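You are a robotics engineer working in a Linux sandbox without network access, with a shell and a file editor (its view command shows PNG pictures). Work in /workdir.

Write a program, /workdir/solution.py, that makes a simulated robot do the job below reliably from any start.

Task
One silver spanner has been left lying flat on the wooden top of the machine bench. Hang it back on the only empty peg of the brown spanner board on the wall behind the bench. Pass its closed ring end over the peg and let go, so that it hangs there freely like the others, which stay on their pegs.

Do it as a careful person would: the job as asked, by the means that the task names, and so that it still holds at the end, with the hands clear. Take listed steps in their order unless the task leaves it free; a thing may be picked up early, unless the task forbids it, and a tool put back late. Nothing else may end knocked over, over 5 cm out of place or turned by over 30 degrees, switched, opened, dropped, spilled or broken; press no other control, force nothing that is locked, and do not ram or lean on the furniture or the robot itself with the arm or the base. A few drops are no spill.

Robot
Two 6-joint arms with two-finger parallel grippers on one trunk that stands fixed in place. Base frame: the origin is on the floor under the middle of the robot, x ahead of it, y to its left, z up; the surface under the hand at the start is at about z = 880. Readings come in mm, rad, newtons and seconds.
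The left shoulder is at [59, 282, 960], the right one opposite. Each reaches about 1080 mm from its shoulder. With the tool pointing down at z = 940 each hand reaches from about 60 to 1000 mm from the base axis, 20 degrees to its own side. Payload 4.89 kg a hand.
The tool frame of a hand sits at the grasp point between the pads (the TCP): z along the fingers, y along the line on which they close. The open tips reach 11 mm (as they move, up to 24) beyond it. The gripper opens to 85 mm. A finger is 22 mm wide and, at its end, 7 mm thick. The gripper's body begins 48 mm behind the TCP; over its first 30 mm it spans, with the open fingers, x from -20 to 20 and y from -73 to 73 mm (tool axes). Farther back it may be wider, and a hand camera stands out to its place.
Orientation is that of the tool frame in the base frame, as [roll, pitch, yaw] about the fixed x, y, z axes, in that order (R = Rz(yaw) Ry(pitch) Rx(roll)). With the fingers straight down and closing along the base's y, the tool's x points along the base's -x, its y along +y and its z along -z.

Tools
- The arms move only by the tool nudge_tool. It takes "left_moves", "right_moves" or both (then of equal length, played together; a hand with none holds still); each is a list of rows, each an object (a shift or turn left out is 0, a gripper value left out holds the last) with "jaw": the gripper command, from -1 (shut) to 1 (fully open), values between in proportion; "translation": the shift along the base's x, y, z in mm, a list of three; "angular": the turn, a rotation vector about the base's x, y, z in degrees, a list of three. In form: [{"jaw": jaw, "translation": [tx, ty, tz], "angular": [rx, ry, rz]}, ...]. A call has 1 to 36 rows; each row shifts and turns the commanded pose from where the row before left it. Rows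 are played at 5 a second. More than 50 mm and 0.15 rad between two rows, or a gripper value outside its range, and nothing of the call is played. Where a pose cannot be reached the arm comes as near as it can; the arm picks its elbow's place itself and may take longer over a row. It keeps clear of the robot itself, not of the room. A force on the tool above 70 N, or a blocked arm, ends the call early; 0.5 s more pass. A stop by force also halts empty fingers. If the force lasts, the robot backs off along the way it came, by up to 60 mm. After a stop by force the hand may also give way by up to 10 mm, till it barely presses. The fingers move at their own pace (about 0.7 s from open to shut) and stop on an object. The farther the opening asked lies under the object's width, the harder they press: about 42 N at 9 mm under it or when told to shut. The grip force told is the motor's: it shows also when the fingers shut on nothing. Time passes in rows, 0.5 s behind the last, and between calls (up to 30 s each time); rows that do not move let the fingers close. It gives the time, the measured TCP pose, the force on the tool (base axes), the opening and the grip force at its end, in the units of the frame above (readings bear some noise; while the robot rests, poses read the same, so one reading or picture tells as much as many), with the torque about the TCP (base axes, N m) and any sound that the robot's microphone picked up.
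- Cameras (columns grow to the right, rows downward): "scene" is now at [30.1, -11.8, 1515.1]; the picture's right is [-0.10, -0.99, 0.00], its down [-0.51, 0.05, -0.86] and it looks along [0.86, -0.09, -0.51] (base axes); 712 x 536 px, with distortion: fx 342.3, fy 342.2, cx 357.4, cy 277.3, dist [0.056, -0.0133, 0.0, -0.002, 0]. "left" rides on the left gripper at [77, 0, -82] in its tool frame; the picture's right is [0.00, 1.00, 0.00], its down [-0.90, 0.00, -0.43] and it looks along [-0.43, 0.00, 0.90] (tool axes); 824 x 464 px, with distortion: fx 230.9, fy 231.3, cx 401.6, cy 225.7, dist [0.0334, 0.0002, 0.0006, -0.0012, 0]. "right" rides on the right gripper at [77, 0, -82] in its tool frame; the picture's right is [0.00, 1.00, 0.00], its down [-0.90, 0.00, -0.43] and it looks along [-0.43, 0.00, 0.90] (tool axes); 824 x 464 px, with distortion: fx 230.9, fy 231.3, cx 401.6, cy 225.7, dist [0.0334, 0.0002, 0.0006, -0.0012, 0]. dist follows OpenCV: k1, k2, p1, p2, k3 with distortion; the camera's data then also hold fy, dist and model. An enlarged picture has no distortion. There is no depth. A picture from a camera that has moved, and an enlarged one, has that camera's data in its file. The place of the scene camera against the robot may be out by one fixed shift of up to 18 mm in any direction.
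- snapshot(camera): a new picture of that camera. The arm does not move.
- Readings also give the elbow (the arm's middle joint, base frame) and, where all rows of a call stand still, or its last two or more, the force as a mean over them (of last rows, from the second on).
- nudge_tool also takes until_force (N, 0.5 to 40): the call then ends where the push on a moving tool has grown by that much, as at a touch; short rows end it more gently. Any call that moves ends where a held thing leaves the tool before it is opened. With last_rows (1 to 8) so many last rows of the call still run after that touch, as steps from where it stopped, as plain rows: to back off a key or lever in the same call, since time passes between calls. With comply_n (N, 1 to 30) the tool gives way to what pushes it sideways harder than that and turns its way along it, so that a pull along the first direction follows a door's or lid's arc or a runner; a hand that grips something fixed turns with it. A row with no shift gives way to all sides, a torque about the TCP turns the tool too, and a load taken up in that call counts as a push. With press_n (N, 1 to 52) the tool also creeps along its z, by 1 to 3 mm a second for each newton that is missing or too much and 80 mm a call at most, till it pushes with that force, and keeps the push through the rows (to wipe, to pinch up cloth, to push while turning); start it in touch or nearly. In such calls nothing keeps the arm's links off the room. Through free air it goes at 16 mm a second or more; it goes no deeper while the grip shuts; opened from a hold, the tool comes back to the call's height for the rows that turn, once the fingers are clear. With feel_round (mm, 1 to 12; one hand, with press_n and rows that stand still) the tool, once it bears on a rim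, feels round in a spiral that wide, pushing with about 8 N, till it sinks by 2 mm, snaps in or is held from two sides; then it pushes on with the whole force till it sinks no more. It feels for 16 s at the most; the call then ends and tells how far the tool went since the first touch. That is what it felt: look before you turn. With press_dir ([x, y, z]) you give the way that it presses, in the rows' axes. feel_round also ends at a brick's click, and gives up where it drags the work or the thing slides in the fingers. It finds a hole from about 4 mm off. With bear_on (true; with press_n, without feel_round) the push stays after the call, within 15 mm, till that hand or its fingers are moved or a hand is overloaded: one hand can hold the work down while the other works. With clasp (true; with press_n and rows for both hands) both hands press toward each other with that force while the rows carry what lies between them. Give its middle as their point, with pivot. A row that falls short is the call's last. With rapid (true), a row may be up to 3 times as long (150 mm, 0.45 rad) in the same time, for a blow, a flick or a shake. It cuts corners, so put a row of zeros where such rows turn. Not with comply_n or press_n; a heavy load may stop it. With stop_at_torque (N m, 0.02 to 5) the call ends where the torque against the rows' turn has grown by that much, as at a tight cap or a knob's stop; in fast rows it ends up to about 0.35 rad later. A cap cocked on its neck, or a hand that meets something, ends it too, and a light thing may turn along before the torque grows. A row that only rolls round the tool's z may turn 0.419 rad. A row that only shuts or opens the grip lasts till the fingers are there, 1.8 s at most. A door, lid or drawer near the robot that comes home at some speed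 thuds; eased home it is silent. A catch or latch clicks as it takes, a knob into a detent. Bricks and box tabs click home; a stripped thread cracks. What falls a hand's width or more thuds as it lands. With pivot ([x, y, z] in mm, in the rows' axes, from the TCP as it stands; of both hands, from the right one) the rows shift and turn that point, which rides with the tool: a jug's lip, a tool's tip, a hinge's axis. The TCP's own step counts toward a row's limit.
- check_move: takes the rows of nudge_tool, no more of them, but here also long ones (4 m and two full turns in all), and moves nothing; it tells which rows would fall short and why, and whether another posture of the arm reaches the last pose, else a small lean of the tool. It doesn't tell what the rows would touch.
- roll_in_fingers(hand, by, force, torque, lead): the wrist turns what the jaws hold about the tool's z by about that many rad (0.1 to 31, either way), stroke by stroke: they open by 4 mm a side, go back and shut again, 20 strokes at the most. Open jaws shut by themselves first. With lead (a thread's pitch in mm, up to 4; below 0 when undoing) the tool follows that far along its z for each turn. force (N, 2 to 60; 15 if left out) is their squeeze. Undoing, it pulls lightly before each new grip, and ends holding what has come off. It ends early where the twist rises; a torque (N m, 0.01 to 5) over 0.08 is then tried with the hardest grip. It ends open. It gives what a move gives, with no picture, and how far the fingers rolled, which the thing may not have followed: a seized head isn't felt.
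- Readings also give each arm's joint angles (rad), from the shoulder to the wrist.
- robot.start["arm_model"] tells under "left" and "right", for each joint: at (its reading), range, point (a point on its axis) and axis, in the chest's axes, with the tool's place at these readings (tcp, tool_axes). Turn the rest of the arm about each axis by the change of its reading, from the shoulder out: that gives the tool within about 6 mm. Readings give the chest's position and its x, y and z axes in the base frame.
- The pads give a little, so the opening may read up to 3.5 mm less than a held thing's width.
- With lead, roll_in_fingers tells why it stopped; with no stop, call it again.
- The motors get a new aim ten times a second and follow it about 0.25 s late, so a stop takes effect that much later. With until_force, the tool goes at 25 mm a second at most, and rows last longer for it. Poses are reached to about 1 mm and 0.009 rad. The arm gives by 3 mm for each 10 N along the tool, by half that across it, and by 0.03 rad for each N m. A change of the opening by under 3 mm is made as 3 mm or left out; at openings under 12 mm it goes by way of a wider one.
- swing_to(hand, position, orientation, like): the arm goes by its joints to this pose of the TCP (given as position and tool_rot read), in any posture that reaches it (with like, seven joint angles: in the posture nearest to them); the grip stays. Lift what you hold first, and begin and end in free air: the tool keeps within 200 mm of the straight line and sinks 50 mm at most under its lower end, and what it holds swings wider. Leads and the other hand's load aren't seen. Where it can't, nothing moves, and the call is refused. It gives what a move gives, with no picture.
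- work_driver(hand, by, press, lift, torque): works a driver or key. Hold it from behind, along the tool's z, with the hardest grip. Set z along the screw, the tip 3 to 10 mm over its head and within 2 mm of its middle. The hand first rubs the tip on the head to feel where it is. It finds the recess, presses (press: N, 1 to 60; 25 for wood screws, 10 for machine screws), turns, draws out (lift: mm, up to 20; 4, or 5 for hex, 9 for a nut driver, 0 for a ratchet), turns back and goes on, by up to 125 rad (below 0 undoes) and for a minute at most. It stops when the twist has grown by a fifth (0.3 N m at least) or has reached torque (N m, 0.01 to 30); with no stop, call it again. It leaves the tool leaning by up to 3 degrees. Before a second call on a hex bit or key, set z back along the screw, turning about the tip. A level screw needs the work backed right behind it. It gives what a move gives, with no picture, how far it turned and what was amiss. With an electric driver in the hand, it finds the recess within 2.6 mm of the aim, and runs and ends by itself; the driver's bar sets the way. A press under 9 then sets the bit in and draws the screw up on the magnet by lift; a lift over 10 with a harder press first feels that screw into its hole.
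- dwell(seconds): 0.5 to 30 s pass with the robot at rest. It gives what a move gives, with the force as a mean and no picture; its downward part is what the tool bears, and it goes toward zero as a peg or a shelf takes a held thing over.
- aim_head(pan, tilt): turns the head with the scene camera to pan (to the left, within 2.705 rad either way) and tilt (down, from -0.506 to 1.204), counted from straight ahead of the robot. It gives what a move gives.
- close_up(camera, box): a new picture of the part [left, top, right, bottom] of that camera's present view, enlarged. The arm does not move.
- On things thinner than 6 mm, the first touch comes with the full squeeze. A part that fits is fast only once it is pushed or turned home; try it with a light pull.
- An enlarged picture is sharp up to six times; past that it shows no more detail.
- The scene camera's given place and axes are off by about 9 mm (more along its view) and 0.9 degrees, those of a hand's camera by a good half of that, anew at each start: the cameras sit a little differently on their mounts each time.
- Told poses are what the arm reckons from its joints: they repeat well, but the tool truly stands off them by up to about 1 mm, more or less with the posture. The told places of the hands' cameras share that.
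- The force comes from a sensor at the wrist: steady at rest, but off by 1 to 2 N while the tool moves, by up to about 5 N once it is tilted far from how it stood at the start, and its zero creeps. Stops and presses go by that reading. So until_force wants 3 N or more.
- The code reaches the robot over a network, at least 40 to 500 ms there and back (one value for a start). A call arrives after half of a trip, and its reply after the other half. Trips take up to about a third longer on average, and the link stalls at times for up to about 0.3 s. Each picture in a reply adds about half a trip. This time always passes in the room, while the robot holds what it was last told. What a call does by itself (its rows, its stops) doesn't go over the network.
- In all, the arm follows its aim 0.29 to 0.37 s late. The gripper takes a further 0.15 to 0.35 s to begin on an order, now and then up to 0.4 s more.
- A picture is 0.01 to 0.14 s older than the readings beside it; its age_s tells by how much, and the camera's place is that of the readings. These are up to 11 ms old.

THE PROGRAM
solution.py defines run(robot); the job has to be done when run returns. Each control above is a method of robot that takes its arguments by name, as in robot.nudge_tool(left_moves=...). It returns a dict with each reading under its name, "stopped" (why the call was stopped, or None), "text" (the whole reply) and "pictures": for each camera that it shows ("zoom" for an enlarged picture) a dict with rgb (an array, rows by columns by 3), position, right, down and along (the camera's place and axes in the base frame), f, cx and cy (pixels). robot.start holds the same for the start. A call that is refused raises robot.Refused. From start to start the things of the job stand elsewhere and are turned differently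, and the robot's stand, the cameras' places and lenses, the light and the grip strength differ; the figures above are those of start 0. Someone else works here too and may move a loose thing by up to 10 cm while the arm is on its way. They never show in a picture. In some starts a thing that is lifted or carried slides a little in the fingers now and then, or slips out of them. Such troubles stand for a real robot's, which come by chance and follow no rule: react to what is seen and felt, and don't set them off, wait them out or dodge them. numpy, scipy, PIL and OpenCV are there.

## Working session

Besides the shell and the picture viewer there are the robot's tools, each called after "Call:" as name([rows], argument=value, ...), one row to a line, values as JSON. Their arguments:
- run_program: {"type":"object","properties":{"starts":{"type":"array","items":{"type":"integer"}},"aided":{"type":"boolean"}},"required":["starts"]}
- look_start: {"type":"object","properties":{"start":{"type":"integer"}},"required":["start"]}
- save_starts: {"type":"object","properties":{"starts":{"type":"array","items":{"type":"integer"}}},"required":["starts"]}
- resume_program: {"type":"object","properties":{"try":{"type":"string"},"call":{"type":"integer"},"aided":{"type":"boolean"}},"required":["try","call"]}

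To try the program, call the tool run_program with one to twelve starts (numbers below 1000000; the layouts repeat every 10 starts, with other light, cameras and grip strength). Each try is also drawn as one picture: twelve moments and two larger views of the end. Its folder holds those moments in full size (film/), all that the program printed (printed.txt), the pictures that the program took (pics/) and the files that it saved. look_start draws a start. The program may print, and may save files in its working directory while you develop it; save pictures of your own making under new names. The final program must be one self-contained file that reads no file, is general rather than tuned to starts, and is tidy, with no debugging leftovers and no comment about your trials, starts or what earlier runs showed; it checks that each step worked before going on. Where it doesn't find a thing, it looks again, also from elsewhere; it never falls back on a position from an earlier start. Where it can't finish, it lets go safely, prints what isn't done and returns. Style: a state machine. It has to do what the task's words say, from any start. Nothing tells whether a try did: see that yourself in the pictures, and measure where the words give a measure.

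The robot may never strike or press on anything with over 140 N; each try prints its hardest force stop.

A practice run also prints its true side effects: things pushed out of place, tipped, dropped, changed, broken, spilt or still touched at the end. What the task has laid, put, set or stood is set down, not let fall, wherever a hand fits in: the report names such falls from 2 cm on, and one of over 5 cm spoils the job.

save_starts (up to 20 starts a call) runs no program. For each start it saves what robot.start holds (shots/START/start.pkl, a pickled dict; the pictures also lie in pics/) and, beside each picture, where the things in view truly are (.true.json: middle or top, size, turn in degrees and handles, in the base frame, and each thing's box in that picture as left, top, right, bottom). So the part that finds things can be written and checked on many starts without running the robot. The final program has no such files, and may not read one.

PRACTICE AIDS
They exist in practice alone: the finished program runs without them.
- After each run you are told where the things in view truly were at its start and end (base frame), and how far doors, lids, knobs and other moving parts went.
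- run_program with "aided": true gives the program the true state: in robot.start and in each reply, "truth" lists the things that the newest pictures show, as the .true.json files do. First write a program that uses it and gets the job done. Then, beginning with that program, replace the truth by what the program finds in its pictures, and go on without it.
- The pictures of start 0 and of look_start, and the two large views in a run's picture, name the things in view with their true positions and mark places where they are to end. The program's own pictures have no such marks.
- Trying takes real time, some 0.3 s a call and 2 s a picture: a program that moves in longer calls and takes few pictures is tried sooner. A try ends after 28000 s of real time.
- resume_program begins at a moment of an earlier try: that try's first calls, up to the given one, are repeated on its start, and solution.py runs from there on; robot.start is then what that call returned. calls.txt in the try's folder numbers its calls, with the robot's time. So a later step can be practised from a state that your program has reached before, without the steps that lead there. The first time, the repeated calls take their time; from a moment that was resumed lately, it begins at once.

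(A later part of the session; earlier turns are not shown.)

View /workdir/tmp/final_montage_035.png

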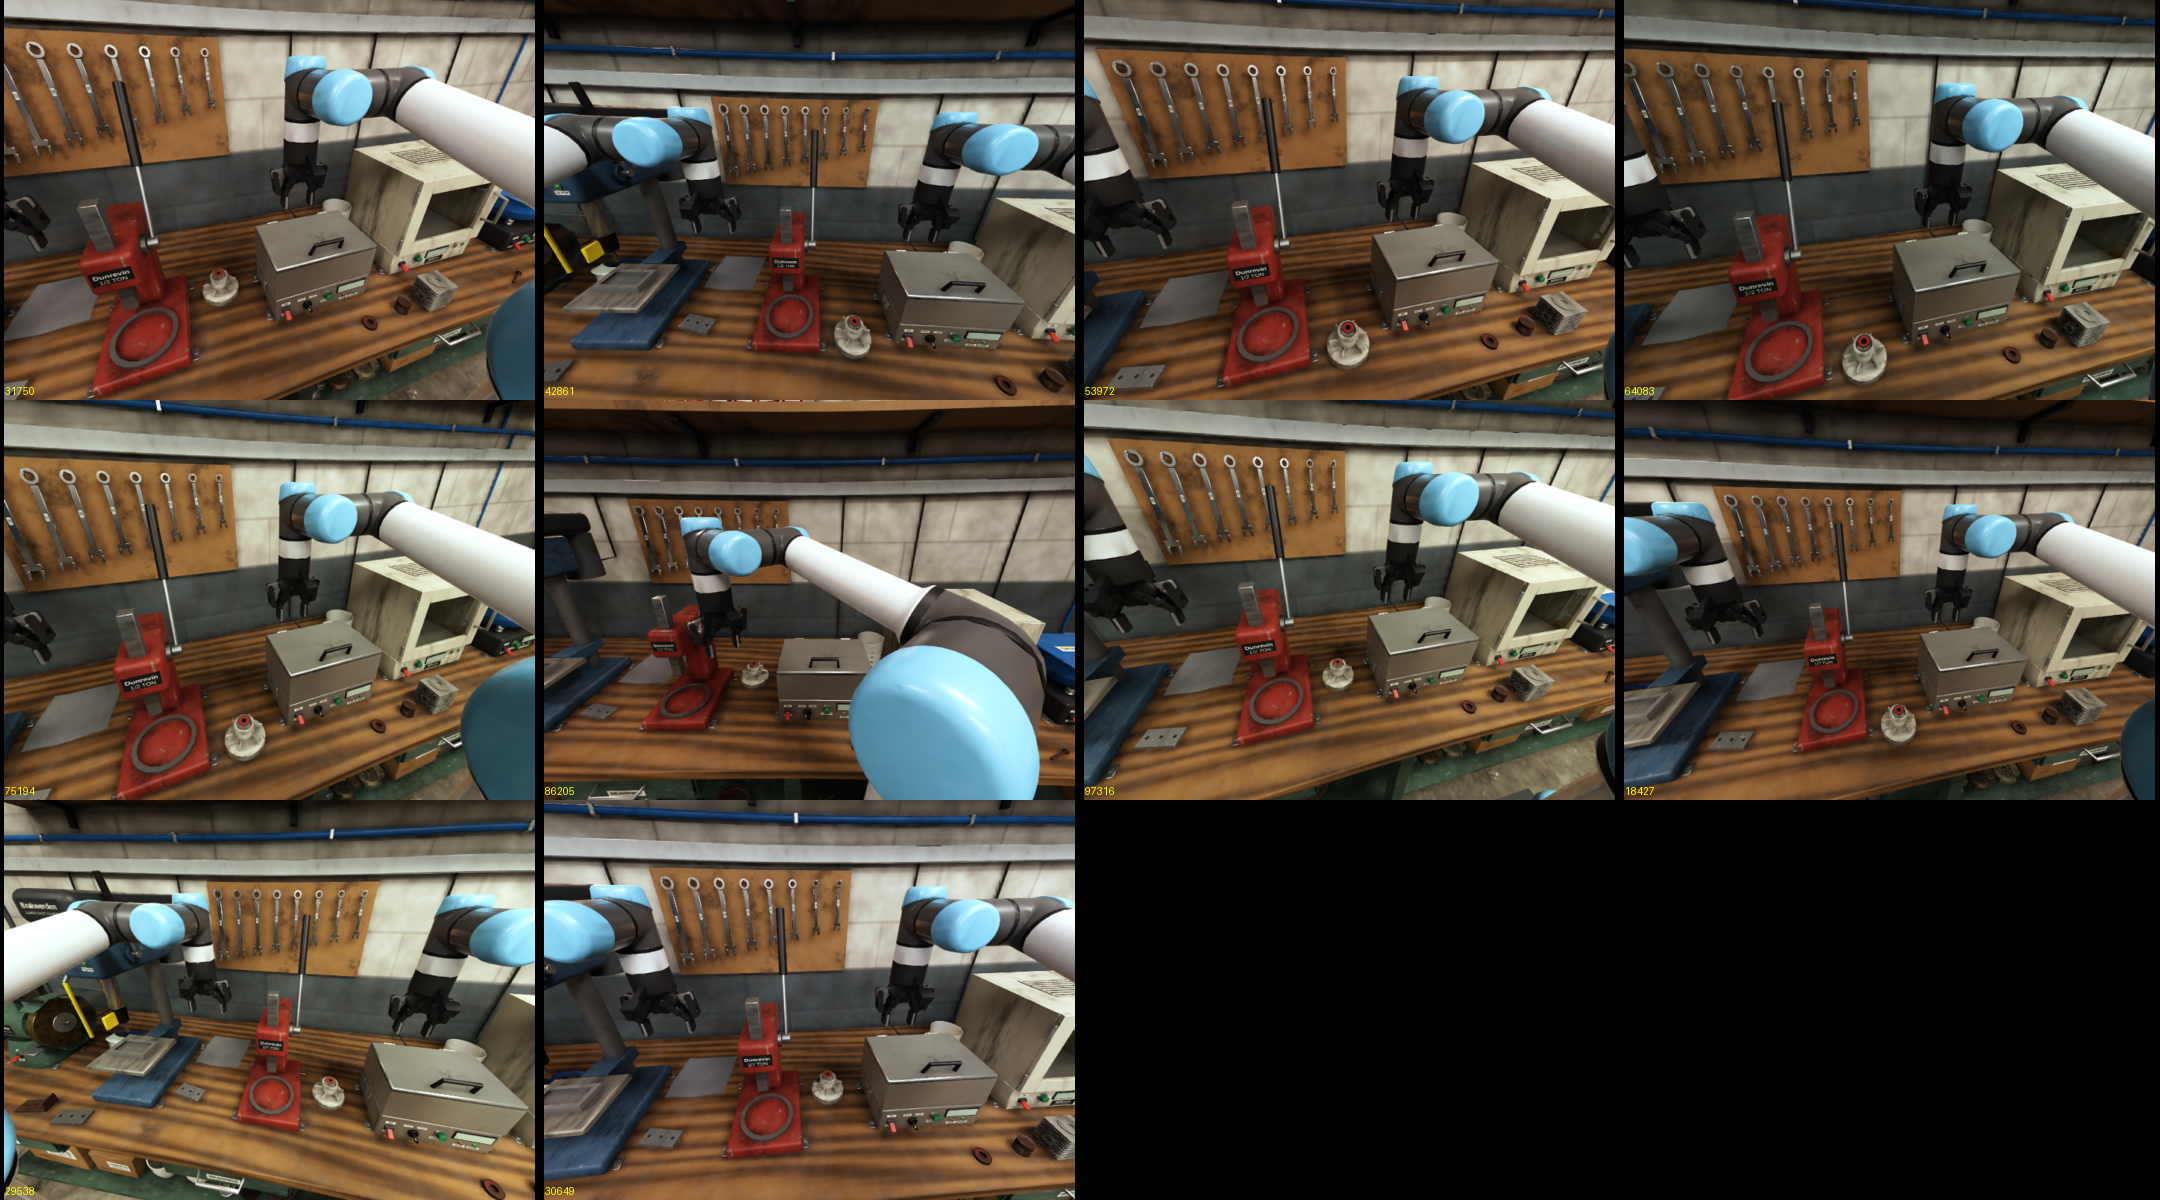

